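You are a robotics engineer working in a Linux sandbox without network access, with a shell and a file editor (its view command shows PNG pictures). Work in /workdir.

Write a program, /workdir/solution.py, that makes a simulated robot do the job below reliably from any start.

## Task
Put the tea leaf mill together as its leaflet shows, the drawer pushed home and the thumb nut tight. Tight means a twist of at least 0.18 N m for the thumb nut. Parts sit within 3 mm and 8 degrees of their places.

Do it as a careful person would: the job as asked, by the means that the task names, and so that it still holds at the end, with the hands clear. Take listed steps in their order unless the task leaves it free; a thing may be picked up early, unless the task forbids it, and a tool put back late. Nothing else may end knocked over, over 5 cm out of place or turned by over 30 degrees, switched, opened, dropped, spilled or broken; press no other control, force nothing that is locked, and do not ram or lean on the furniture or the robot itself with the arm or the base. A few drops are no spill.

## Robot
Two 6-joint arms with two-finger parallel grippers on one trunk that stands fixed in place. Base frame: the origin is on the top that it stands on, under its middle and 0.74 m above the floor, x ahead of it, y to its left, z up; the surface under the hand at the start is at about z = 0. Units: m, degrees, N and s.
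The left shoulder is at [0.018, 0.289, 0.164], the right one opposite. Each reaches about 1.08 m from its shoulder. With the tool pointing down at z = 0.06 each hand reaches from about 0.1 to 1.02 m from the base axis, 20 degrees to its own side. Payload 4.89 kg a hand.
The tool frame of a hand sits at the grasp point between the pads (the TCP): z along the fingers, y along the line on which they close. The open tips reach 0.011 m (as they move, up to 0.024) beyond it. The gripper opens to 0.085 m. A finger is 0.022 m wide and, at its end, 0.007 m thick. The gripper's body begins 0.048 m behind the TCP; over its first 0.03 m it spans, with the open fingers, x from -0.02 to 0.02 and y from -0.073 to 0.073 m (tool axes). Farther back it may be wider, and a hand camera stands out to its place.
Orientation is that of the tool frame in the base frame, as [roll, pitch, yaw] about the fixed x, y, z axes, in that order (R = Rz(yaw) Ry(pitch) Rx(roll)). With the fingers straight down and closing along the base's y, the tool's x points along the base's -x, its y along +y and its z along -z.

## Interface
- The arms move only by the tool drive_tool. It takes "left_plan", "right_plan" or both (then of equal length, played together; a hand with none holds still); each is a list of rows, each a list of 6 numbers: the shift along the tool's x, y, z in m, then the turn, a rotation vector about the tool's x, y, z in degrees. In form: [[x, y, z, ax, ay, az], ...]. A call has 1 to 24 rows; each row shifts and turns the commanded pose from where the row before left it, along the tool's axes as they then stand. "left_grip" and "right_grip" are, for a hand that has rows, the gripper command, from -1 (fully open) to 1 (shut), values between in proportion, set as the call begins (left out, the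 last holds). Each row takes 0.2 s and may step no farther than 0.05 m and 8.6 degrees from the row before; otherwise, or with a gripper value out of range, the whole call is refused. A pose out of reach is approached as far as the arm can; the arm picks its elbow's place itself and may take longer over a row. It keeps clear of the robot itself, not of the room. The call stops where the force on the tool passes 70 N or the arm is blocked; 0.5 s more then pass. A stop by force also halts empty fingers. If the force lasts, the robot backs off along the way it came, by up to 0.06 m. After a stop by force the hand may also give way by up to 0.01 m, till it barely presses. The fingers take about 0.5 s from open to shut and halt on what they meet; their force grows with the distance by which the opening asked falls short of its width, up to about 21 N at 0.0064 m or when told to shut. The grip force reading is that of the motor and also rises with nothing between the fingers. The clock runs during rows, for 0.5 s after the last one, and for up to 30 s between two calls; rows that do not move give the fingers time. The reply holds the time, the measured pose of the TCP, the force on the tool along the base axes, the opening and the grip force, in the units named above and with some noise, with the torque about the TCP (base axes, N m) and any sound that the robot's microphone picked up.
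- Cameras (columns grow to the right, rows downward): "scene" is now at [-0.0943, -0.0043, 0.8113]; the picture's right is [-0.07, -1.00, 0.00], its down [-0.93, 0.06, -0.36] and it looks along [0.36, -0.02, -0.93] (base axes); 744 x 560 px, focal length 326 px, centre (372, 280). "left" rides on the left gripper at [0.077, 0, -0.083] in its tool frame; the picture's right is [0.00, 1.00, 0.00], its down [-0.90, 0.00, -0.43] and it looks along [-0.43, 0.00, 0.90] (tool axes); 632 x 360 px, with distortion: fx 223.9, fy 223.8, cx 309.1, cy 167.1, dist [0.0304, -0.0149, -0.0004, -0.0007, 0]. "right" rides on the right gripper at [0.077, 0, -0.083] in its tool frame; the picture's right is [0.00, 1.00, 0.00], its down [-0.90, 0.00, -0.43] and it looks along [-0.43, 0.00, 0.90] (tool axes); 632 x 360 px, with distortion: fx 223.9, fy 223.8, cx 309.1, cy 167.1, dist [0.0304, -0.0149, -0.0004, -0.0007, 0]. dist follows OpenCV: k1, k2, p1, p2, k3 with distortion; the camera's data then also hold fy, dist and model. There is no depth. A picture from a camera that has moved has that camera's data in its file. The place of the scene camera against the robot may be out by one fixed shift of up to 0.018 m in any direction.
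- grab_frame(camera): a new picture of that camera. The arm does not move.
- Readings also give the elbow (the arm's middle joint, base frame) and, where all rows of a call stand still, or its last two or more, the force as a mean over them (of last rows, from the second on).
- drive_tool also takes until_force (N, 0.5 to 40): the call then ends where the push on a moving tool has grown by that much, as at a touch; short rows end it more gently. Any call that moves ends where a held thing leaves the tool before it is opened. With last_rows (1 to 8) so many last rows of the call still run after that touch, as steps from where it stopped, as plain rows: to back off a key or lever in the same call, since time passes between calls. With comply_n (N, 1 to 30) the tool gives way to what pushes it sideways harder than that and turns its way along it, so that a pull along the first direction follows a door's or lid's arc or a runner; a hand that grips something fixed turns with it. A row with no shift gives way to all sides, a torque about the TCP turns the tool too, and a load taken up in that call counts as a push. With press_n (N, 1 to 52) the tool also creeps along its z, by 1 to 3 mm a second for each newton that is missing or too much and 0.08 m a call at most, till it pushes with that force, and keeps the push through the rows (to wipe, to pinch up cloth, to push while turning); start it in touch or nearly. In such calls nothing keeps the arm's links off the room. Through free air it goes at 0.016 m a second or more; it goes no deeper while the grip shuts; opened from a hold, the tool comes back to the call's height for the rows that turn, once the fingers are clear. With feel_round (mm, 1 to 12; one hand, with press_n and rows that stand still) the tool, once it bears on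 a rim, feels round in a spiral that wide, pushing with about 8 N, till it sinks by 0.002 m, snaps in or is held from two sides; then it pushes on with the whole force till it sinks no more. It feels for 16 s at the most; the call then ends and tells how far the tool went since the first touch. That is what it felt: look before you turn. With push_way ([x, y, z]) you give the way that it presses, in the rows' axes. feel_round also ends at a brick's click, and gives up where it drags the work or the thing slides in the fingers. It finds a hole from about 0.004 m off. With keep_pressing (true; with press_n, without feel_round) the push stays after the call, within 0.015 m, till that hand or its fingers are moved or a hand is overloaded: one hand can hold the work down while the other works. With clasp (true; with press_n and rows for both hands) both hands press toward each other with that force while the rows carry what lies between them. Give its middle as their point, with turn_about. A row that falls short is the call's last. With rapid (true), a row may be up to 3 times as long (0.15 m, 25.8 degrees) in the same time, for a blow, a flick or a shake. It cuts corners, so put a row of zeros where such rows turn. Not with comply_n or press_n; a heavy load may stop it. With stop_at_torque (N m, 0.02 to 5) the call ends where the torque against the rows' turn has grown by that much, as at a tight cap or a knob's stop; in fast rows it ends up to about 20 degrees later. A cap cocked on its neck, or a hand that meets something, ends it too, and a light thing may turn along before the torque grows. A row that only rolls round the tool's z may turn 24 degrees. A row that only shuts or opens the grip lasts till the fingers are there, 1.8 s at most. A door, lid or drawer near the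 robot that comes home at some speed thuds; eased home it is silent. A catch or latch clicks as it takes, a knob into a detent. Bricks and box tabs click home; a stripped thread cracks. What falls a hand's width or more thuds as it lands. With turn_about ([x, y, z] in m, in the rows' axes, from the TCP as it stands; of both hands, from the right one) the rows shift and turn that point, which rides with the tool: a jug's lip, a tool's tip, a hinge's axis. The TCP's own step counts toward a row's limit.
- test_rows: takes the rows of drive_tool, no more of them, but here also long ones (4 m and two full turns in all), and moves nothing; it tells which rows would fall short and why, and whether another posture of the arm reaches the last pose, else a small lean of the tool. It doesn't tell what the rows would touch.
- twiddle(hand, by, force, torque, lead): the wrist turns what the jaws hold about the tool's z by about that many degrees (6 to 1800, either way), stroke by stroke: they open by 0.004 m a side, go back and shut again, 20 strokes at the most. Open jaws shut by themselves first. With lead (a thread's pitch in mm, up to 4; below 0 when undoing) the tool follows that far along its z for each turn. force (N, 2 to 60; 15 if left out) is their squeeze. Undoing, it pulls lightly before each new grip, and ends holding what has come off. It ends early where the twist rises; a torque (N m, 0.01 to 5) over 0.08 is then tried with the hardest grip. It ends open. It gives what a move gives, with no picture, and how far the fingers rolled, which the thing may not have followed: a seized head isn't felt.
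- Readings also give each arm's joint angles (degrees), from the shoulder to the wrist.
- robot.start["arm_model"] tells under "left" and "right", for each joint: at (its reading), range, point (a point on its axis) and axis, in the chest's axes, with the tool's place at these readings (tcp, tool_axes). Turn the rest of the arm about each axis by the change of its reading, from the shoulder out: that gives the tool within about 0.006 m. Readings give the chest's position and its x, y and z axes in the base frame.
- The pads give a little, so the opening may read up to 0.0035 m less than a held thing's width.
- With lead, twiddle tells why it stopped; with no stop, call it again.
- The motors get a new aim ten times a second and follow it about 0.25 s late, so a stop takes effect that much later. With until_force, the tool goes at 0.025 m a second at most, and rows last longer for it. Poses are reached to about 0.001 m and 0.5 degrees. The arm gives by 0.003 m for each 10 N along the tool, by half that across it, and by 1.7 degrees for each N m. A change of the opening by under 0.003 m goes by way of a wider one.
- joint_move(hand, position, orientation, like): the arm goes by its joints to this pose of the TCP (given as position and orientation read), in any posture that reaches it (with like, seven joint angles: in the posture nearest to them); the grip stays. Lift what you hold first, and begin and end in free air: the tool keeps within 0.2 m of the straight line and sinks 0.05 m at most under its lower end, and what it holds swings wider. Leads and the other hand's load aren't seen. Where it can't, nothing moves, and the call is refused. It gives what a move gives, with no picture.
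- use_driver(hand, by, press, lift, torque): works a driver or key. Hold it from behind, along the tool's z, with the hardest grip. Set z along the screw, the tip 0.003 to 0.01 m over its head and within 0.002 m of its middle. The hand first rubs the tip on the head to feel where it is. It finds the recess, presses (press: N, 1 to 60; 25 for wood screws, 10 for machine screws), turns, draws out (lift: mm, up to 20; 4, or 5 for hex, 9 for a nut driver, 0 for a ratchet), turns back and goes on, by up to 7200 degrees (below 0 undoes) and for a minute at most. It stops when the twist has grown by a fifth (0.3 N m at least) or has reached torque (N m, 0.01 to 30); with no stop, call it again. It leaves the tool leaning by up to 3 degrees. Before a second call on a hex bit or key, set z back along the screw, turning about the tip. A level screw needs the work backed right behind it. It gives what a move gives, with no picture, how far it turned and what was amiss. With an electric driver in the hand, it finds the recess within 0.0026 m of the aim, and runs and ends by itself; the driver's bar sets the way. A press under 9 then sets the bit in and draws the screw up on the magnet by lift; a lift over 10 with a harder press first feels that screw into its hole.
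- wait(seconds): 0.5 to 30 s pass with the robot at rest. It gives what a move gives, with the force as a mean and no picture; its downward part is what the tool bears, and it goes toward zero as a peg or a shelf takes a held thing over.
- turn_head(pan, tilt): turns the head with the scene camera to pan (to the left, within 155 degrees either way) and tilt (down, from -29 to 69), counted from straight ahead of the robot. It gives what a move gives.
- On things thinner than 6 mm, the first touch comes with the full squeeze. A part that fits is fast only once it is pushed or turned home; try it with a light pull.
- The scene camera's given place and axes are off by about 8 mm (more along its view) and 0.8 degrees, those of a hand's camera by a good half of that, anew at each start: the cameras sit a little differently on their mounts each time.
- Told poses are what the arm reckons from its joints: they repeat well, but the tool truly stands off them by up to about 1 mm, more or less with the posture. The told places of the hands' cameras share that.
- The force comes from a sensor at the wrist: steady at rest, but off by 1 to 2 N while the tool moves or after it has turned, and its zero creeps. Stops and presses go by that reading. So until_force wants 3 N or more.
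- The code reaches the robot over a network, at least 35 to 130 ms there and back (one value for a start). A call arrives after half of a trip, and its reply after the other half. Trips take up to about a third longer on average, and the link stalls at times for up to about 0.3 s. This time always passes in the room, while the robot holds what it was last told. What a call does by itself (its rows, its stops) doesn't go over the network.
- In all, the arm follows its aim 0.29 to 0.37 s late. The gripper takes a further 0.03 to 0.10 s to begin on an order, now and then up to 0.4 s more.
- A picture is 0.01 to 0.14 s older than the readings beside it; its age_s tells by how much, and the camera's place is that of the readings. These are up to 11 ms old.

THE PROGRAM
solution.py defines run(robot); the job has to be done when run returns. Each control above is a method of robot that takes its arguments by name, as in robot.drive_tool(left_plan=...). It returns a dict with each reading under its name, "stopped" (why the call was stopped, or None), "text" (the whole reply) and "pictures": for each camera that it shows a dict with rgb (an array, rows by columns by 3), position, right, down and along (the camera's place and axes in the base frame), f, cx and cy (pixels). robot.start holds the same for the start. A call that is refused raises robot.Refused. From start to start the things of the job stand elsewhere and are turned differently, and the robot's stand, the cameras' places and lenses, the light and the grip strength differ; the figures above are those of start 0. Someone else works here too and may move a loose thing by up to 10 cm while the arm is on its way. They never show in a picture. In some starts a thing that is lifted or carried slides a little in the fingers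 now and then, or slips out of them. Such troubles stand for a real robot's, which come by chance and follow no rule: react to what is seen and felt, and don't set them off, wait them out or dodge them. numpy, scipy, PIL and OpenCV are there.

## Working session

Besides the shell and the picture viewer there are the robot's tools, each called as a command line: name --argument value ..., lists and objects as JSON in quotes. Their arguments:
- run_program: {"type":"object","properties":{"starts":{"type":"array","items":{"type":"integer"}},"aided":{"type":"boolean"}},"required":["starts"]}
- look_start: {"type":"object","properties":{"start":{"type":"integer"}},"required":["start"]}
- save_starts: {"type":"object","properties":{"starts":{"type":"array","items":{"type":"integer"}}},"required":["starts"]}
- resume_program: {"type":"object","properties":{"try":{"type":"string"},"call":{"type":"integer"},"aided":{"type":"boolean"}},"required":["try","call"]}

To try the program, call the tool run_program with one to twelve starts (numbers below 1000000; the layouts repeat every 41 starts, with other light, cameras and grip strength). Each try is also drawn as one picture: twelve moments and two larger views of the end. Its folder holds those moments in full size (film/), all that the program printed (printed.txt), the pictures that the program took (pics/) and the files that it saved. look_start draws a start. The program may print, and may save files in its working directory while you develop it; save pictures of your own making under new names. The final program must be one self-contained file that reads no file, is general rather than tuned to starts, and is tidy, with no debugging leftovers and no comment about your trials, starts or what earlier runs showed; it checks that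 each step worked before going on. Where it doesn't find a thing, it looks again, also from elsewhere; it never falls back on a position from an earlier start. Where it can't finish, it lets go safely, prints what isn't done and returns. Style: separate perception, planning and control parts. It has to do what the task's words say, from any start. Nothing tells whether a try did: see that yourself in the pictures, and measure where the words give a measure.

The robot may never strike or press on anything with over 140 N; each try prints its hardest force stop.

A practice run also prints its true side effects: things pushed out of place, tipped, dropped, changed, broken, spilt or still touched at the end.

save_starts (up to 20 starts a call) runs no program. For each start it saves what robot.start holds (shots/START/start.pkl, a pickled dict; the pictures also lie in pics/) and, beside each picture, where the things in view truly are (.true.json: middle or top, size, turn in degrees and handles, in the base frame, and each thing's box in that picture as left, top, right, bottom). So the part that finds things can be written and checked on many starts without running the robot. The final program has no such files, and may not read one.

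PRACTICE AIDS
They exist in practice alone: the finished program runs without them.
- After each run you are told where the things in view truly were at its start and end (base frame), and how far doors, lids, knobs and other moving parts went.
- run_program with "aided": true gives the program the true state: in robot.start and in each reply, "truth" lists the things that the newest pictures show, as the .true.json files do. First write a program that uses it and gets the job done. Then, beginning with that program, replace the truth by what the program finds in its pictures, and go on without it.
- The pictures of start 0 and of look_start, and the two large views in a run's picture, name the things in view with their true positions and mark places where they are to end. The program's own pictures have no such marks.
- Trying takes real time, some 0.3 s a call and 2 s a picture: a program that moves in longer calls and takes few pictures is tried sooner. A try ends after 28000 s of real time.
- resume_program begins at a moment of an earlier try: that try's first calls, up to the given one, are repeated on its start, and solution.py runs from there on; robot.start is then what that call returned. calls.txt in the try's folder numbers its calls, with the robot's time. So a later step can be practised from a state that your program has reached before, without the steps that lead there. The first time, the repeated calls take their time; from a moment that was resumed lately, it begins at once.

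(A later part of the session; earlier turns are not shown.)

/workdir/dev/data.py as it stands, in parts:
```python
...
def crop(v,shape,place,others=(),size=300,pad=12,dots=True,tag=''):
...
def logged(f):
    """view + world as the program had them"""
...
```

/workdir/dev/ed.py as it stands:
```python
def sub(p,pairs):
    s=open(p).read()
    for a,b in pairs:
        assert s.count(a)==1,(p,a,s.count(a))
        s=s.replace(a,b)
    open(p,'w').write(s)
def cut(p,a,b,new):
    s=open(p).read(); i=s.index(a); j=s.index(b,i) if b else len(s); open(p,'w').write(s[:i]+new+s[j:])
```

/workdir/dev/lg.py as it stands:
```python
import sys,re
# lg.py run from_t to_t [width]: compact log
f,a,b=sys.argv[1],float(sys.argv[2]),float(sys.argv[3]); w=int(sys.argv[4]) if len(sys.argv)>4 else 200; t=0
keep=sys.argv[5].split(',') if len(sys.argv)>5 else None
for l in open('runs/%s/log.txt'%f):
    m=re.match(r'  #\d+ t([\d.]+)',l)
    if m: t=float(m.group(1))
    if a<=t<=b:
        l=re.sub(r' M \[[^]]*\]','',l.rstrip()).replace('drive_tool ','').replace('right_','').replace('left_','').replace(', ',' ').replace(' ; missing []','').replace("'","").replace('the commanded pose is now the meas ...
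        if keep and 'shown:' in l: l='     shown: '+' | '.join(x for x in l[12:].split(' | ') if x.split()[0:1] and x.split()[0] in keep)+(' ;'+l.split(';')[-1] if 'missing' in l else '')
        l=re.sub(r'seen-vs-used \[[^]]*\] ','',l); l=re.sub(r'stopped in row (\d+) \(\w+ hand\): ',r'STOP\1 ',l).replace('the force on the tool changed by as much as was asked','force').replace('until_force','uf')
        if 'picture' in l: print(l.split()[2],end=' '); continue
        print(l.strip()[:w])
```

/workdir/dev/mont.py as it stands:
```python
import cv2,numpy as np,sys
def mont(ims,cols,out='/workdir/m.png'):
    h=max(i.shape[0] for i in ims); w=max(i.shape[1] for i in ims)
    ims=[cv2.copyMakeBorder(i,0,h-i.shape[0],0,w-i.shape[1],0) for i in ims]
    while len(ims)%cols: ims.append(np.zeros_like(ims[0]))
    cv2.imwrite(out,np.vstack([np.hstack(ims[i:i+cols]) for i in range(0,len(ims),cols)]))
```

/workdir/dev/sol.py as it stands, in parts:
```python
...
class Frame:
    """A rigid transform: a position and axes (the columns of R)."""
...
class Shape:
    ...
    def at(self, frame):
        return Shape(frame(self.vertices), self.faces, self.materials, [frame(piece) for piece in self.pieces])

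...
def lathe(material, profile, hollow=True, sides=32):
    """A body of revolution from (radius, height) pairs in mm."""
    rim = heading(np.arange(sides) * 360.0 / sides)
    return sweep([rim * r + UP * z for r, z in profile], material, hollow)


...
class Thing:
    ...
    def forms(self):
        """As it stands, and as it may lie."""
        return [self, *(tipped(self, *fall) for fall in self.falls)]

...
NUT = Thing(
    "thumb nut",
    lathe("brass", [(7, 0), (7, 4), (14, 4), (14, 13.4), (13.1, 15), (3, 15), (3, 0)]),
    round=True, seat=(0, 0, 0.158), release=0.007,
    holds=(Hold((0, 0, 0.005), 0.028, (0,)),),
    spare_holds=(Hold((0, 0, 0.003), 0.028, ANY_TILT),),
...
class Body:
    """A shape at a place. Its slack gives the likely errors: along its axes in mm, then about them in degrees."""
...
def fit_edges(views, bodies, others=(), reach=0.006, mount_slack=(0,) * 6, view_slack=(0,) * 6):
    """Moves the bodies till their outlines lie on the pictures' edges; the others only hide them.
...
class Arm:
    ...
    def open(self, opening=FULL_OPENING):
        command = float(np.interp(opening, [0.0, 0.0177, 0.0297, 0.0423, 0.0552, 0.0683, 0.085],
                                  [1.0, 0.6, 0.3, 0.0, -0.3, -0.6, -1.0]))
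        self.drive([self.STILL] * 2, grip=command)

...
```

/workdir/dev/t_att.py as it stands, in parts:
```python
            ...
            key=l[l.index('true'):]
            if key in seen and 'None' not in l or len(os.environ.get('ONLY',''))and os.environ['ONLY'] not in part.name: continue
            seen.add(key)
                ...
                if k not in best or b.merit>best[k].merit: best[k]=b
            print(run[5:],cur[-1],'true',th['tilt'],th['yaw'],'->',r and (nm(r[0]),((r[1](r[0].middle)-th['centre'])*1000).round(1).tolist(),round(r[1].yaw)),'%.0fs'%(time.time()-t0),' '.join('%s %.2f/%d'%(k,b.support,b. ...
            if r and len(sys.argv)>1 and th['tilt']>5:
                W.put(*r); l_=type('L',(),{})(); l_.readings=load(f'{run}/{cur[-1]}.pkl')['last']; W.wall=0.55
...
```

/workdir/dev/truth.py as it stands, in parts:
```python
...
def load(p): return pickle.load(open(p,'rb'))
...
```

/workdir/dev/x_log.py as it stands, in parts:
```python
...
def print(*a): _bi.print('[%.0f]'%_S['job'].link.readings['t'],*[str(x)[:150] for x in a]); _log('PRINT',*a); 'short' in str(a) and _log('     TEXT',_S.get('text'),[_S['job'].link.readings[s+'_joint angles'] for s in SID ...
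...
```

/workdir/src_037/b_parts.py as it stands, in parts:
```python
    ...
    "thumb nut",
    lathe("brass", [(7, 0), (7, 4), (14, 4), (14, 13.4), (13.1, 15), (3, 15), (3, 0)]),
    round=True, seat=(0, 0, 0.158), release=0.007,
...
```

```bash
cd /workdir && python3 dev/lg.py 037_start22 895 1160 200 base,nut | cut -c1-200 | grep -v "TEXT\|grip:" | head -40;  python3 dev/lg.py 037_start22 1140 1200 200 base,nut | cut -c1-200 | head -30; ls runs/037_start22/film
```

```text
#499 t895.1 r 16 rows {stop_at_torque: 0.1} [215.2 -44.4 187.2 55.3 0.1] F [-0.5 1.6 -0.9] o 0.0273 STOP9 the torque grew by the amount asked;  {STOP9 the torque grew by the amount asked; }
#500 t902.6 twiddle r 0 rows {by: 90 force: 15 torque: 0.25 lead: 1.25} [215.1 -44.9 187.6 -34.2 0.2] F [-2.5 2.3 -3.2] o 0.0417  {fingers rolled: 90.0 strokes: 2}
#502 t907.2 r 13 rows  [215.1 -44.8 187.2 198.3 -0.1] F [-0.2 -0.1 -0.1] o 0.0444
#504 t908.2 r 1 rows  [213.5 -44.1 188.2 198.3 -0.1] F [-0.2 -0.1 0.1] o 0.0444
#506 t912.5 r 17 rows {stop_at_torque: 0.1} [215.2 -43.9 187.5 46.1 0.3] F [0.2 1.6 -0.7] o 0.0276 STOP10 the torque grew by the amount asked;  {STOP10 the torque grew by the amount asked; }
#507 t920.3 twiddle r 0 rows {by: 90 force: 15 torque: 0.25 lead: 1.25} [215.4 -44.6 187.5 -43.3 0.1] F [-2.3 3.1 -3.2] o 0.0417  {fingers rolled: 90.0 strokes: 2}
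#509 t924.9 r 14 rows  [215.3 -44.7 187.0 197.9 -0.0] F [0.1 0.1 -0.2] o 0.0447
#511 t926.0 r 1 rows  [215.2 -44.8 187.9 198.3 -0.0] F [0.3 0.0 -0.2] o 0.0447
#513 t930.7 r 17 rows {stop_at_torque: 0.1} [214.6 -44.7 187.7 63.5 0.1] F [-1.3 0.2 0.3] o 0.0273 STOP9 the torque grew by the amount asked;  {STOP9 the torque grew by the amount asked; }
#514 t938.5 twiddle r 0 rows {by: 90 force: 15 torque: 0.25 lead: 1.25} [214.7 -44.6 187.8 -25.9 0.5] F [-2.4 2.2 -2.9] o 0.0411  {fingers rolled: 90.0 strokes: 2}
#516 t942.9 r 13 rows  [214.5 -44.7 187.2 198.4 -0.3] F [-0.4 0.2 0.0] o 0.0444
#518 t944.0 r 1 rows  [214.5 -44.7 187.2 198.3 -0.3] F [-0.4 -0.1 -0.2] o 0.0444
#520 t948.2 r 17 rows {stop_at_torque: 0.1} [215.0 -44.3 187.4 50.0 -0.1] F [-1.4 0.9 -0.3] o 0.0279 STOP10 the torque grew by the amount asked;  {STOP10 the torque grew by the amount asked; }
#521 t955.7 twiddle r 0 rows {by: 90 force: 15 torque: 0.25 lead: 1.25} [215.4 -44.2 187.4 -39.4 -0.0] F [-2.3 2.5 -3.2] o 0.042  {fingers rolled: 90.0 strokes: 2}
#523 t960.8 r 13 rows  [215.3 -44.2 186.9 198.5 -0.1] F [0.5 0.2 -0.2] o 0.0441
#525 t961.8 r 1 rows  [214.3 -44.5 187.9 198.5 -0.0] F [0.3 0.2 -0.1] o 0.0441
#527 t966.0 r 17 rows {stop_at_torque: 0.1} [214.8 -44.2 187.4 60.3 0.1] F [-0.5 1.2 -0.3] o 0.0273 STOP9 the torque grew by the amount asked;  {STOP9 the torque grew by the amount asked; }
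#528 t973.5 twiddle r 0 rows {by: 90 force: 15 torque: 0.25 lead: 1.25} [215.3 -44.5 187.3 -29.6 -0.3] F [-2.1 2.4 -3.0] o 0.0417  {fingers rolled: 90.0 strokes: 2}
#530 t978.0 r 13 rows  [214.7 -44.6 186.8 198.6 -0.1] F [0.0 0.2 -0.1] o 0.0444
#532 t979.0 r 1 rows  [214.7 -44.7 187.9 198.4 -0.0] F [0.1 0.4 0.3] o 0.0444
#534 t983.2 r 17 rows {stop_at_torque: 0.1} [214.8 -44.2 187.8 62.5 -0.2] F [-1.1 0.6 -0.8] o 0.0279 STOP9 the torque grew by the amount asked;  {STOP9 the torque grew by the amount asked; }
#535 t990.6 twiddle r 0 rows {by: 90 force: 15 torque: 0.25 lead: 1.25} [215.1 -44.4 187.9 -27.7 0.1] F [-2.9 2.3 -2.9] o 0.042  {fingers rolled: 90.0 strokes: 2}
#537 t995.7 r 13 rows  [215.0 -44.4 187.4 198.6 -0.1] F [-0.5 -0.2 0.1] o 0.0441
#539 t996.7 r 1 rows  [215.0 -44.4 187.5 198.5 -0.1] F [0.2 -0.4 -0.4] o 0.0441
#541 t1002.0 r 16 rows {stop_at_torque: 0.1} [214.8 -43.9 187.3 58.2 -0.2] F [-0.8 1.3 -0.6] o 0.0273 STOP9 the torque grew by the amount asked;  {STOP9 the torque grew by the amount asked; }
#542 t1009.8 twiddle r 0 rows {by: 90 force: 15 torque: 0.25 lead: 1.25} [215.2 -44.0 187.3 -31.7 -0.1] F [-2.3 2.6 -2.7] o 0.0417  {fingers rolled: 90.0 strokes: 2}
#544 t1014.2 r 13 rows  [214.9 -44.1 186.6 198.4 -0.1] F [0.4 -0.3 -0.3] o 0.0444
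#546 t1015.2 r 1 rows  [215.0 -44.2 187.6 198.2 -0.1] F [0.3 0.4 0.0] o 0.0444
#548 t1019.7 r 16 rows {stop_at_torque: 0.1} [215.1 -44.6 187.6 64.8 -0.1] F [-1.4 0.3 0.2] o 0.0276 STOP9 the torque grew by the amount asked;  {STOP9 the torque grew by the amount asked; }
#549 t1027.1 twiddle r 0 rows {by: 90 force: 15 torque: 0.25 lead: 1.25} [215.2 -44.6 187.6 -25.0 -0.1] F [-2.4 1.8 -2.1] o 0.042  {fingers rolled: 90.0 strokes: 2}
#551 t1032.3 r 13 rows  [215.1 -44.4 187.2 198.5 0.2] F [0.3 -0.2 0.2] o 0.0441
#553 t1033.3 r 1 rows  [215.1 -44.4 187.2 198.4 0.2] F [0.1 -0.4 0.4] o 0.0441
#555 t1038.2 r 17 rows {stop_at_torque: 0.1} [214.7 -44.3 187.2 35.4 0.1] F [-1.7 1.5 -1.3] o 0.0273 STOP11 the torque grew by the amount asked;  {STOP11 the torque grew by the amount asked; }
#556 t1046.0 twiddle r 0 rows {by: 90 force: 15 torque: 0.25 lead: 1.25} [214.9 -44.7 187.3 -54.6 0.3] F [-2.8 2.8 -3.1] o 0.0417  {fingers rolled: 90.0 strokes: 2}
#558 t1050.7 r 14 rows  [214.4 -44.9 186.7 198.4 -0.1] F [-0.2 0.3 -0.1] o 0.0444
#560 t1051.7 r 1 rows  [214.6 -44.6 187.9 198.3 -0.1] F [-0.4 0.2 -0.4] o 0.0444
#562 t1056.0 r 17 rows {stop_at_torque: 0.1} [214.9 -44.4 187.7 47.3 0.0] F [-1.8 1.1 0.0] o 0.0279 STOP10 the torque grew by the amount asked;  {STOP10 the torque grew by the amount asked; }
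#563 t1063.5 twiddle r 0 rows {by: 90 force: 15 torque: 0.25 lead: 1.25} [215.4 -44.5 187.5 -42.3 0.4] F [-2.3 2.4 -2.3] o 0.042  {fingers rolled: 90.0 strokes: 2}
#565 t1068.8 r 14 rows  [215.2 -44.5 187.0 198.3 -0.2] F [0.3 -0.1 0.2] o 0.0441
#567 t1069.8 r 1 rows  [214.2 -44.9 187.9 198.2 -0.3] F [0.0 -0.2 0.1] o 0.0441
#593 t1141.1 r 13 rows  [215.0 -44.6 186.9 198.4 0.0] F [0.0 0.1 -0.4] o 0.0444
#595 t1142.1 r 1 rows  [215.0 -44.6 187.9 198.3 0.0] F [-0.1 0.1 -0.2] o 0.0444
#596 t1143.8 r 3 rows {grip: 1.0} [214.9 -44.5 188.3 198.3 0.0] F [0.0 -0.1 0.2] o 0.0276
#597 t1145.2 r 2 rows {grip: -0.04} [214.9 -44.5 188.2 198.3 0.0] F [-0.2 0.2 0.1] o 0.0447
PRINT Setback: the thumb nut does not get tight
#598 t1147.7 r 9 rows {uf: 12} [214.6 -44.6 224.5 198.3 0.0] F [0.2 0.0 -0.4] o 0.0447
>> check thumb nut
>> seating thumb nut
#600 t1150.2 r 8 rows  [249.1 -66.3 303.4 148.0 16.1] F [0.2 -0.6 -0.4] o 0.0447
v111 shown: base c0.52 s0.80 v1.0 e[0.0 -0.5] y-0.1
seat: thumb nut out -1.5 true [0.0 0.0 1.0 -0.0 -0.0 -138.0] tilt 179
>> take_again
#603 t1154.4 r 8 rows  [215.3 -44.0 225.4 198.4 0.1] F [0.3 -0.1 0.0] o 0.0447
#604 t1155.8 r 2 rows {grip: -0.23} [215.3 -44.0 225.3 198.3 0.1] F [0.5 -0.1 -0.1] o 0.0528
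v112 shown: base c0.54 s0.72 v1.0 e[0.1 -0.2] y0.2
#606 t1159.6 r 10 rows {uf: 5.0} [215.2 -44.0 184.5 198.3 -0.3] F [-0.7 -0.1 0.1] o 0.0528
#607 t1161.1 r 3 rows {grip: 1.0} [215.2 -44.0 184.7 198.3 -0.3] F [-0.3 0.2 0.3] o 0.0276
>> tighten
#608 t1164.3 r 16 rows {stop_at_torque: 0.1} [215.0 -44.5 184.5 77.1 -0.1] F [-1.1 0.6 -0.2] o 0.0276 STOP8 the torque grew by the amount asked;  {STOP8 the torque grew by the amount asked; }
#609 t1171.7 twiddle r 0 rows {by: 90 force: 15 torque: 0.25 lead: 1.25} [214.5 -44.4 184.4 -12.7 0.3] F [-2.0 1.7 -2.9] o 0.0417  {fingers rolled: 90.0 strokes: 2}
TEXT t: 1171.7 | fingers rolled: 90.0 | strokes: 2
#610 t1172.8 r 2 rows {grip: -0.04} [214.5 -44.4 184.4 -12.7 0.3] F [-1.9 1.9 -2.6] o 0.0447
#611 t1176.0 r 12 rows  [214.3 -44.7 184.0 198.7 -0.1] F [0.0 -0.1 -0.1] o 0.0447
#613 t1177.2 r 2 rows  [215.2 -44.5 188.0 198.0 -0.1] F [0.0 0.1 -0.6] o 0.0447
#614 t1178.7 r 3 rows {grip: 1.0} [215.2 -44.5 188.1 198.0 -0.1] F [-0.2 0.3 0.1] o 0.0276
#615 t1181.9 r 16 rows {stop_at_torque: 0.1} [215.2 -44.5 187.6 49.3 -0.3] F [-1.4 1.0 -0.6] o 0.0273 STOP9 the torque grew by the amount asked;  {STOP9 the torque grew by the amount asked; }
#616 t1189.4 twiddle r 0 rows {by: 90 force: 15 torque: 0.25 lead: 1.25} [215.1 -44.7 187.7 -40.7 0.1] F [-2.3 2.3 -3.0] o 0.0417  {fingers rolled: 90.0 strokes: 2}
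TEXT t: 1189.4 | fingers rolled: 90.0 | strokes: 2
#617 t1190.5 r 2 rows {grip: -0.04} [215.1 -44.7 187.7 -40.7 0.1] F [-2.2 2.3 -3.0] o 0.0444
#618 t1193.8 r 13 rows  [215.1 -44.5 187.1 198.8 0.0] F [0.2 -0.3 0.1] o 0.0444
00_0s.png
01_56s.png
02_139s.png
03_237s.png
04_367s.png
05_573s.png
06_890s.png
07_1102s.png
08_1366s.png
09_1684s.png
10_2305s.png
11_2567s.png
```

View /workdir/runs/037_start22/film.png

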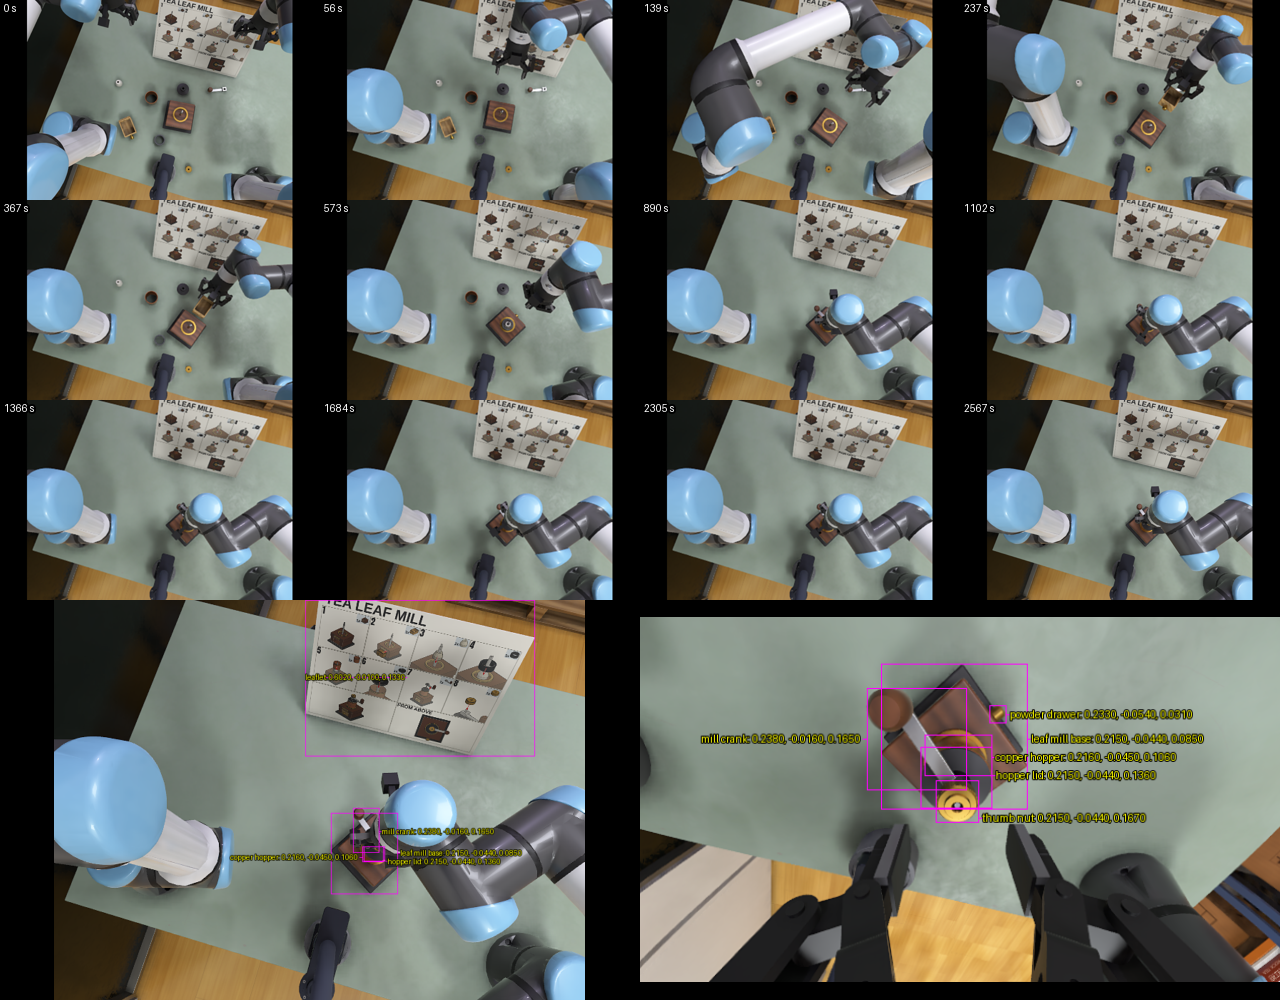

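```bash
cd /workdir && python3 dev/t_att.py runs/037_start22 | cut -c1-250; sed -i 's/if key in seen and/if os.environ.get("ONCE") and key in seen and/' dev/t_att.py;  python3 dev/t_att.py runs/037_start22 | cut -c1-250; cat > dev/t_nutv.py <<'EOF'
from data import *
ims=[]
for n in (93,95,97,101,103,105,107,108):
    v,W=logged(f'runs/037_start22/v{n:03d}.pkl'); c=np.array(v.raw[NUT]['centre'])*(1,1,0); row=[]
    for f in (NUT,NUT.forms[2]):
        (b,),_=fit_edges([v],[Body(f.shape,Frame(c),(5,5,.5,0,0,0))],[],.004)
        row.append(crop(v,f.shape,b.place,size=200,tag='%d %.2f %d'%(n,b.support,b.merit)))
    row.append(crop(v,f.shape,b.place,size=200,dots=False))
    ims.append(np.vstack(row))
cv2.imwrite('m.png',np.hstack(ims))
EOF
rm -f m.png; python3 dev/t_nutv.py
```

```text
037_start22 v097 true 180 -30.0 -> ('nut(X180)', [-0.2, -0.6, -0.5], 1) 2s nut(X180) 0.78/147 nut 0.73/88 nut(X90) 0.47/-12
      grasp ('right', 'nut(X80)', Pinch(axis=0, point=(0, 0, 0.009), width=0.028), array([ -0., -65.]))
037_start22 v105 true 180 -29.0 -> ('nut', [0.5, -0.6, -0.5], 1) 2s nut 0.90/173 nut(X180) 0.79/166 nut(X90) 0.48/-8
      grasp ('right', 'nut', Hold(point=(0, 0, 0.005), width=0.028, tilts=(0,), yaws=()), array([15.,  0.]))
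037_start22 v097 true 180 -30.0 -> ('nut(X180)', [-0.2, -0.6, -0.5], 1) 2s nut(X180) 0.78/147 nut 0.73/88 nut(X90) 0.47/-12
      grasp ('right', 'nut(X80)', Pinch(axis=0, point=(0, 0, 0.009), width=0.028), array([ -0., -65.]))
037_start22 v105 true 180 -29.0 -> ('nut', [0.5, -0.6, -0.5], 1) 2s nut 0.90/173 nut(X180) 0.79/166 nut(X90) 0.48/-8
      grasp ('right', 'nut', Hold(point=(0, 0, 0.005), width=0.028, tilts=(0,), yaws=()), array([15.,  0.]))
```

View /workdir/m.png

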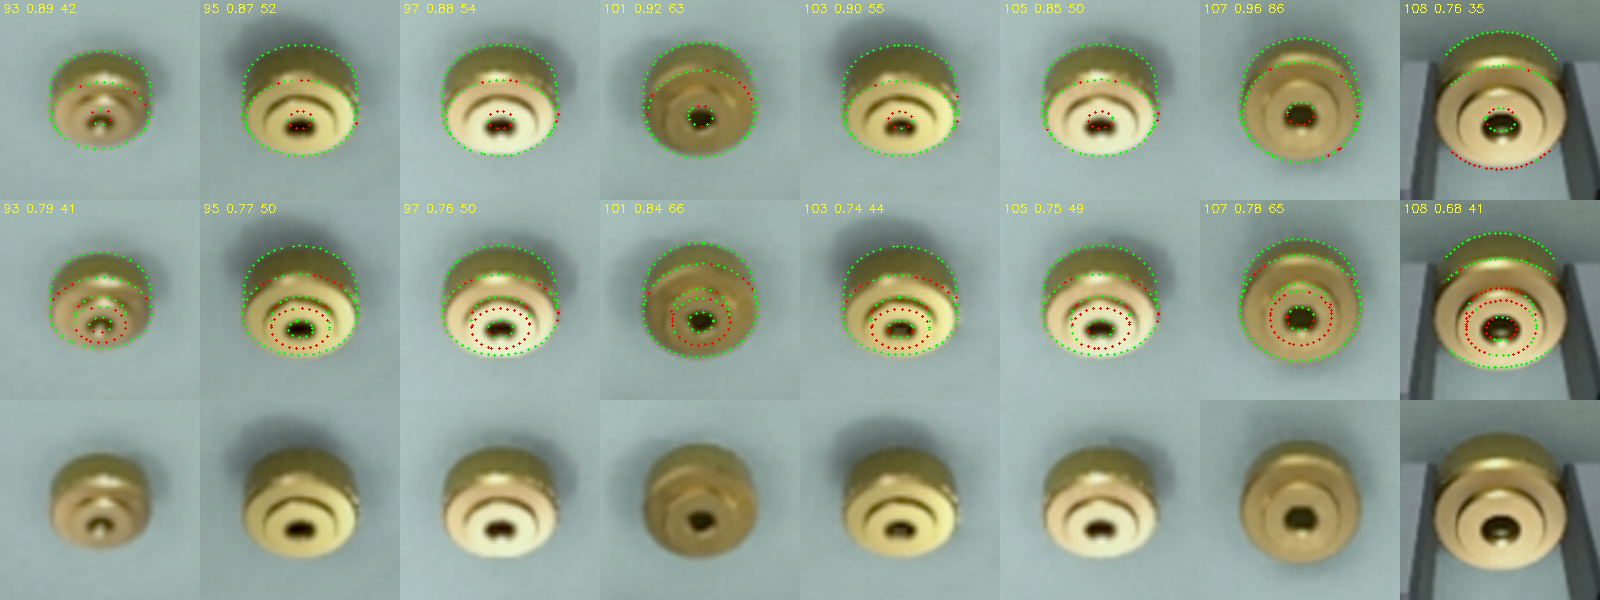

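```bash
cd /workdir && cat > dev/t_nutfit.py <<'EOF'
from data import *
import re
# close views of the nut on the table, by attitude
V={0:[],180:[],90:[]}
for f in sorted(glob.glob('runs/03[0127]_*/v*.pkl')):
    d=load(f); t={x['name']:x for x in d['truth'] or []}.get('thumb nut')
    if not t or not d['mount'] or d['load'] or t['centre'][2]>.02: continue
    dist=np.linalg.norm(np.array(d['pic']['position'])-t['centre'])
    k=0 if t['tilt']<3 else 180 if t['tilt']>177 else 90
    if dist<.215 and d['step'] in('inspect','take'): V[k].append((f,round(dist,2),d['step']))
import pickle; pickle.dump(V,open('/tmp/nutviews.pkl','wb'))
for k in V: print(k,len(V[k]),[(f[5:-4],x) for f,x,s in V[k]][:30] if k else '')
EOF
python3 dev/t_nutfit.py
```

```text
0 104 
180 11 [('031_start1/v065', np.float64(0.2)), ('031_start1/v067', np.float64(0.2)), ('031_start1/v069', np.float64(0.2)), ('031_start1/v074', np.float64(0.18)), ('037_start22/v095', np.float64(0.2)), ('037_start22/v097', np.float64(0.2)), ('037_start22/v099', np.float64(0.18)), ('037_start22/v101', np.float64(0.2)), ('037_start22/v103', np.float64(0.2)), ('037_start22/v105', np.float64(0.2)), ('037_start22/v107', np.float64(0.17))]
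90 4 [('031_start1/v079', np.float64(0.2)), ('031_start1/v081', np.float64(0.19)), ('031_start1/v083', np.float64(0.2)), ('031_start1/v085', np.float64(0.17))]
```

```bash
cd /workdir && cat > dev/t_nutfit2.py <<'EOF'
from data import *
import pickle
V=pickle.load(open('/tmp/nutviews.pkl','rb'))
rng=np.random.default_rng(0); V[0]=[V[0][i] for i in rng.permutation(len(V[0]))[:12]]
views={k:[logged(f)[0] for f,_,_ in V[k]] for k in V}
ims=[]
for k in (180,90,0):
  for v in views[k][:8]:
    c=np.array(v.raw[NUT]['centre'])*(1,1,0); ims.append(crop(v,NUT.shape,Frame(c),size=200,pad=6,dots=False,tag=v.name))
ims+=[ims[0]*0]*(-len(ims)%8)
cv2.imwrite('m.png',np.vstack([np.hstack(ims[i:i+8]) for i in range(0,len(ims),8)]))
def shape(p,k):
    rb,hb,R,c1,c2,rh,H=p
    s=lathe('brass',[(rb,0),(rb,hb),(R-c1,hb),(R,hb+c1+.01),(R,H-c2*1.7),(R-c2,H),(rh,H),(rh,0)] if c1>0 else [(rb,0),(rb,hb),(R,hb),(R,H-c2*1.7),(R-c2,H),(rh,H),(rh,0)])
    return s if k==0 else s.at(Frame((0,0,H/1000),np.diag([1,-1,-1])))
def score(p,k):
    s=shape(p,k); t=[]
    for v in views[k]:
        c=np.array(v.raw[NUT]['centre'])*(1,1,0)
        (b,),_=fit_edges([v],[Body(s,Frame(c),(3,3,.1,0,0,0))],[],.002); t.append(b.support)
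    return np.mean(t)
p=[7,4,14,0,.9,3,15]; names='rb hb R c1 c2 rh H'.split()
for it in range(2):
  for i,vals in ((0,(7,7.5,8,8.5,9)),(1,(1.5,2,2.5,3,3.5,4)),(5,(2.4,2.7,3,3.3)),(2,(13.4,13.7,14,14.3)),(4,(.3,.6,.9,1.3))):
    sc=[(score(p[:i]+[x]+p[i+1:],180),score(p[:i]+[x]+p[i+1:],0) if i>1 or it else 0) for x in vals]
    print(names[i],' '.join('%s:%.3f/%.3f'%(x,*s) for x,s in zip(vals,sc)),flush=True); p[i]=vals[np.argmax(np.sum(sc,axis=1))]
print(p)
EOF
rm -f m.png; python3 dev/t_nutfit2.py
```

```text
rb 7:0.788/0.000 7.5:0.860/0.000 8:0.864/0.000 8.5:0.861/0.000 9:0.826/0.000
hb 1.5:0.736/0.000 2:0.759/0.000 2.5:0.834/0.000 3:0.852/0.000 3.5:0.862/0.000 4:0.864/0.000
rh 2.4:0.844/0.729 2.7:0.856/0.752 3:0.864/0.762 3.3:0.873/0.761
R 13.4:0.720/0.619 13.7:0.841/0.725 14:0.873/0.761 14.3:0.876/0.755
c2 0.3:0.862/0.711 0.6:0.864/0.760 0.9:0.873/0.761 1.3:0.874/0.692
rb 7:0.792/0.760 7.5:0.865/0.765 8:0.873/0.761 8.5:0.865/0.755 9:0.835/0.761
hb 1.5:0.739/0.759 2:0.752/0.760 2.5:0.848/0.761 3:0.857/0.768 3.5:0.868/0.770 4:0.873/0.761
rh 2.4:0.844/0.740 2.7:0.846/0.756 3:0.862/0.767 3.3:0.868/0.770
R 13.4:0.767/0.627 13.7:0.858/0.719 14:0.868/0.770 14.3:0.875/0.754
c2 0.3:0.855/0.719 0.6:0.860/0.761 0.9:0.868/0.770 1.3:0.875/0.716
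[8, 3.5, 14, 0, 0.9, 3.3, 15]
```

View /workdir/m.png

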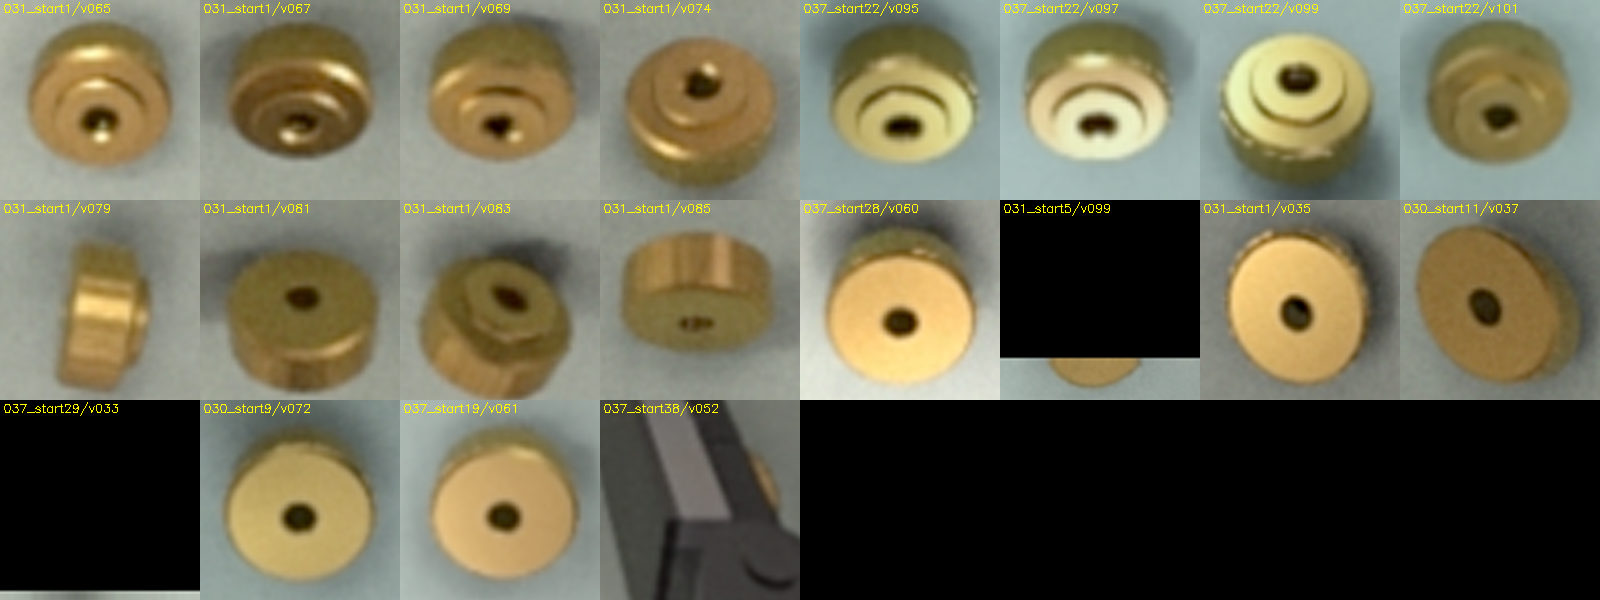

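```bash
cd /workdir && python3 - <<'EOF'
import sys; sys.path.insert(0,'dev')
from ed import *
sub('src/b_parts.py',[("[(7, 0), (7, 4), (14, 4), (14, 13.4), (13.1, 15), (3, 15), (3, 0)]","[(8, 0), (8, 3.5), (14, 3.5), (14, 13.4), (13.1, 15), (3.2, 15), (3.2, 0)]")])
sub('dev/t_att.py',[("'%s %.2f/%d'%(k,b.support,b.merit)","'%s +%d-%d=%d'%(k,b.support*b.points,(1-b.support)*b.points,b.merit)"),("if r and len(sys.argv)>1 and","if r and os.environ.get('GRASP') and")])
EOF
python3 dev/build.py; export OMP_NUM_THREADS=1; (python3 dev/t_att.py runs/030_* runs/031_start[0-4]* > /tmp/a1.txt & python3 dev/t_att.py runs/031_start[5-9]* runs/032_* runs/037_* > /tmp/a2.txt; wait); cat /tmp/a1.txt /tmp/a2.txt | cut -c1-230
```

```text
031_start1 v018 true 0 -2.0 -> ('lid', [-0.3, 0.1, 0.4], -2) 3s lid +432-86=346 lid(X90) +153-331=-178 lid(X144) +202-381=-179 lid(X180) +216-398=-182
031_start1 v028 true 90 -41.0 -> ('crank(X-90)', [-0.5, -0.4, -0.4], -41) 5s crank(X-90) +372-134=237 crank(X90) +156-177=-21 crank +72-242=-170 crank(Y-162) +146-395=-249
031_start1 v039 true 0 3.0 -> ('crank', [0.1, 0.4, -0.5], 4) 5s crank +402-66=335 crank(X-90) +204-276=-72 crank(X90) +175-300=-125 crank(Y-162) +183-321=-138
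031_start1 v049 true 180 172.0 -> ('ring', [0.0, 0.4, -0.0], 0) 2s ring +357-102=255 ring(X90) +102-295=-193
031_start1 v059 true 0 -1.0 -> ('drawer', [-0.7, -0.1, -0.0], -1) 9s drawer +1161-186=974 drawer(X-180) +773-124=648 drawer(Y90) +383-609=-225 drawer(Y-90) +352-611=-259
031_start1 v069 true 180 -172.0 -> ('nut(X180)', [0.2, -0.2, -0.5], -1) 2s nut(X180) +262-37=224 nut +199-23=175 nut(X90) +120-118=1
031_start1 v083 true 90 -180.0 -> ('nut(X90)', [-0.5, 0.2, -0.0], 3) 2s nut(X90) +206-30=176 nut +105-110=-6 nut(X180) +138-158=-19
031_start1 v094 true 0 103.0 -> ('nut', [0.0, 0.0, -0.5], 0) 2s nut +207-11=196 nut(X180) +150-152=-2 nut(X90) +119-132=-12
031_start1 v104 true 180 -2.0 -> ('hopper(X180)', [-0.1, 0.4, 0.0], -2) 2s hopper(X180) +503-139=363 hopper +369-292=77 hopper(X90) +185-244=-59
031_start1 v115 true 90 134.0 -> ('hopper(X90)', [0.0, -0.4, 0.2], -46) 2s hopper(X90) +491-130=360 hopper(X180) +259-358=-99 hopper +212-420=-208
031_start1 v130 true 0 176.0 -> ('hopper', [0.2, -0.3, -0.0], 0) 2s hopper +506-127=379 hopper(X180) +373-238=134 hopper(X90) +174-353=-178
031_start1 v140 true 90 -145.0 -> ('cone(X90)', [-0.2, 0.0, 0.1], -145) 2s cone(X90) +212-25=186 cone(X110) +107-119=-11 cone(X180) +110-145=-34 cone +99-134=-35
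031_start1 v147 true 90 -145.0 -> ('cone(X90)', [-0.2, -0.1, 0.1], -145) 2s cone(X90) +211-24=186 cone(X110) +102-121=-19 cone(X180) +101-152=-50 cone +86-148=-61
031_start1 v154 true 90 -145.0 -> ('cone(X90)', [-0.1, -0.0, 0.1], -145) 4s cone(X90) +215-20=194 cone(X110) +113-111=1 cone(X180) +116-139=-23 cone +92-146=-53
031_start1 v161 true 90 -145.0 -> ('cone(X90)', [-0.2, -0.3, 0.1], -145) 4s cone(X90) +201-34=167 cone(X110) +104-118=-14 cone(X180) +114-144=-29 cone +100-139=-39
031_start5 v021 true 0 88.0 -> ('crank', [-0.6, 0.3, -0.5], 88) 4s crank +416-89=326 crank(X-90) +211-274=-62 crank(X90) +204-268=-63 crank(Y-162) +227-327=-100
031_start5 v031 true 76 -131.0 -> ('hopper(X90)', [2.8, -1.3, -3.8], -140) 3s hopper(X90)~ +219-153=66 hopper(X90) +219-166=52 hopper(X180)~ +144-182=-38 hopper~ +181-223=-41
031_start5 v042 true 76 -131.0 -> ('hopper(X90)', [3.4, 0.9, -3.8], 37) 4s hopper(X90)~ +222-165=57 hopper(X90) +202-182=20 hopper(X180)~ +140-198=-57 hopper(X180) +144-203=-58
031_start5 v052 true 76 -131.0 -> ('hopper(X90)', [3.1, -1.7, -3.8], -139) 4s hopper(X90)~ +210-154=56 hopper(X90) +127-143=-15 hopper(X180)~ +150-196=-45 hopper(X180) +141-203=-62
031_start5 v063 true 76 -131.0 -> ('hopper(X90)', [2.9, -0.5, -3.8], -142) 4s hopper(X90)~ +207-164=43 hopper(X90) +207-174=32 hopper(X180)~ +144-189=-44 hopper(X180) +141-198=-57
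031_start5 v073 true 0 127.0 -> ('lid', [-0.1, -0.1, 0.4], 1) 5s lid +456-57=398 lid(X144) +223-373=-150 lid(X180) +215-402=-187 lid(X90) +151-353=-202
031_start5 v083 true 0 160.0 -> ('drawer', [-0.4, 0.6, -0.0], 160) 8s drawer +909-215=693 drawer(X-180) +545-166=379 drawer(X-90) +186-436=-250 drawer(Y-90) +247-506=-259
031_start5 v093 true 180 -47.0 -> ('ring', [-0.2, 0.9, -0.0], -1) 1s ring +398-106=291 ring(X90) +156-273=-116
031_start5 v103 true 111 -3.0 -> ('cone(X110)', [0.3, 1.4, 2.7], 0) 3s cone(X110) +173-47=126 cone(X90) +92-135=-43 cone +30-94=-64 cone(X180) +86-159=-73
031_start5 v114 true 0 -125.0 -> ('cone', [0.4, 0.7, 0.0], 0) 2s cone +203-29=174 cone(X110) +94-141=-46 cone(X90) +33-97=-64 cone(X180) +73-173=-100
032_start13 v067 true 0 -75.0 -> ('nut', [0.1, 0.4, -0.5], 0) 2s nut +209-13=195 nut(X180) +178-125=53 nut(X90) +109-124=-14
032_start13 v080 true 0 -7.0 -> ('nut', [0.2, 0.6, -0.5], -1) 2s nut +203-18=184 nut(X180) +139-160=-20 nut(X90) +108-136=-28
032_start15 v070 true 0 59.0 -> ('lid', [0.2, -0.4, 0.4], 1) 3s lid +382-27=355 lid(X180) +206-273=-67 lid(X144) +172-265=-92 lid(X90) +166-287=-121
032_start17 v051 true 0 31.0 -> ('crank', [-0.4, 0.3, -0.5], 31) 4s crank +466-34=431 crank(Y-162) +261-253=7 crank(X-90) +243-243=0 crank(X90) +238-259=-21
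032_start8 v018 true 0 12.0 -> ('drawer', [0.3, -0.2, -0.0], 13) 8s drawer +1215-103=1111 drawer(X-180) +810-94=716 drawer(X-90) +215-335=-119 drawer(Y-90) +395-562=-166
037_start22 v097 true 180 -30.0 -> ('nut(X180)', [-0.3, -0.6, -0.5], 1) 1s nut(X180) +234-40=193 nut +177-21=156 nut(X90) +133-121=11
037_start22 v105 true 180 -29.0 -> ('nut(X180)', [0.4, -0.4, -0.5], 0) 1s nut(X180) +259-45=214 nut +190-27=163 nut(X90) +118-120=-2
037_start23 v060 true 0 142.0 -> ('crank', [-0.1, -0.3, -0.5], 143) 1s crank +68-9=58 crank(X-90) +27-17=10 crank(Y-162) +24-14=9 crank(X90) +19-24=-4
037_start25 v083 true 0 -169.0 -> ('drawer', [0.8, 0.4, -0.0], -169) 6s drawer +1083-213=870 drawer(X-180) +711-163=548 drawer(Y-90) +477-651=-174 drawer(Y90) +323-621=-298
037_start29 v063 true 0 -36.0 -> ('nut', [0.4, -0.2, -0.5], 0) 1s nut +200-7=192 nut(X180) +144-140=3 nut(X90) +115-120=-5
037_start38 v021 true 0 101.0 -> ('drawer', [-0.3, 0.2, 0.0], 101) 5s drawer +1164-81=1083 drawer(X-180) +780-64=716 drawer(Y90) +339-578=-238 drawer(Y-90) +422-667=-245
037_start8 v032 true 0 106.0 -> ('ring', [0.2, 0.1, 0.0], -1) 1s ring +441-59=381 ring(X90) +140-273=-133
037_start8 v042 true 0 93.0 -> ('ring', [0.7, -0.1, -0.0], 0) 1s ring +432-70=362 ring(X90) +127-326=-199
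```

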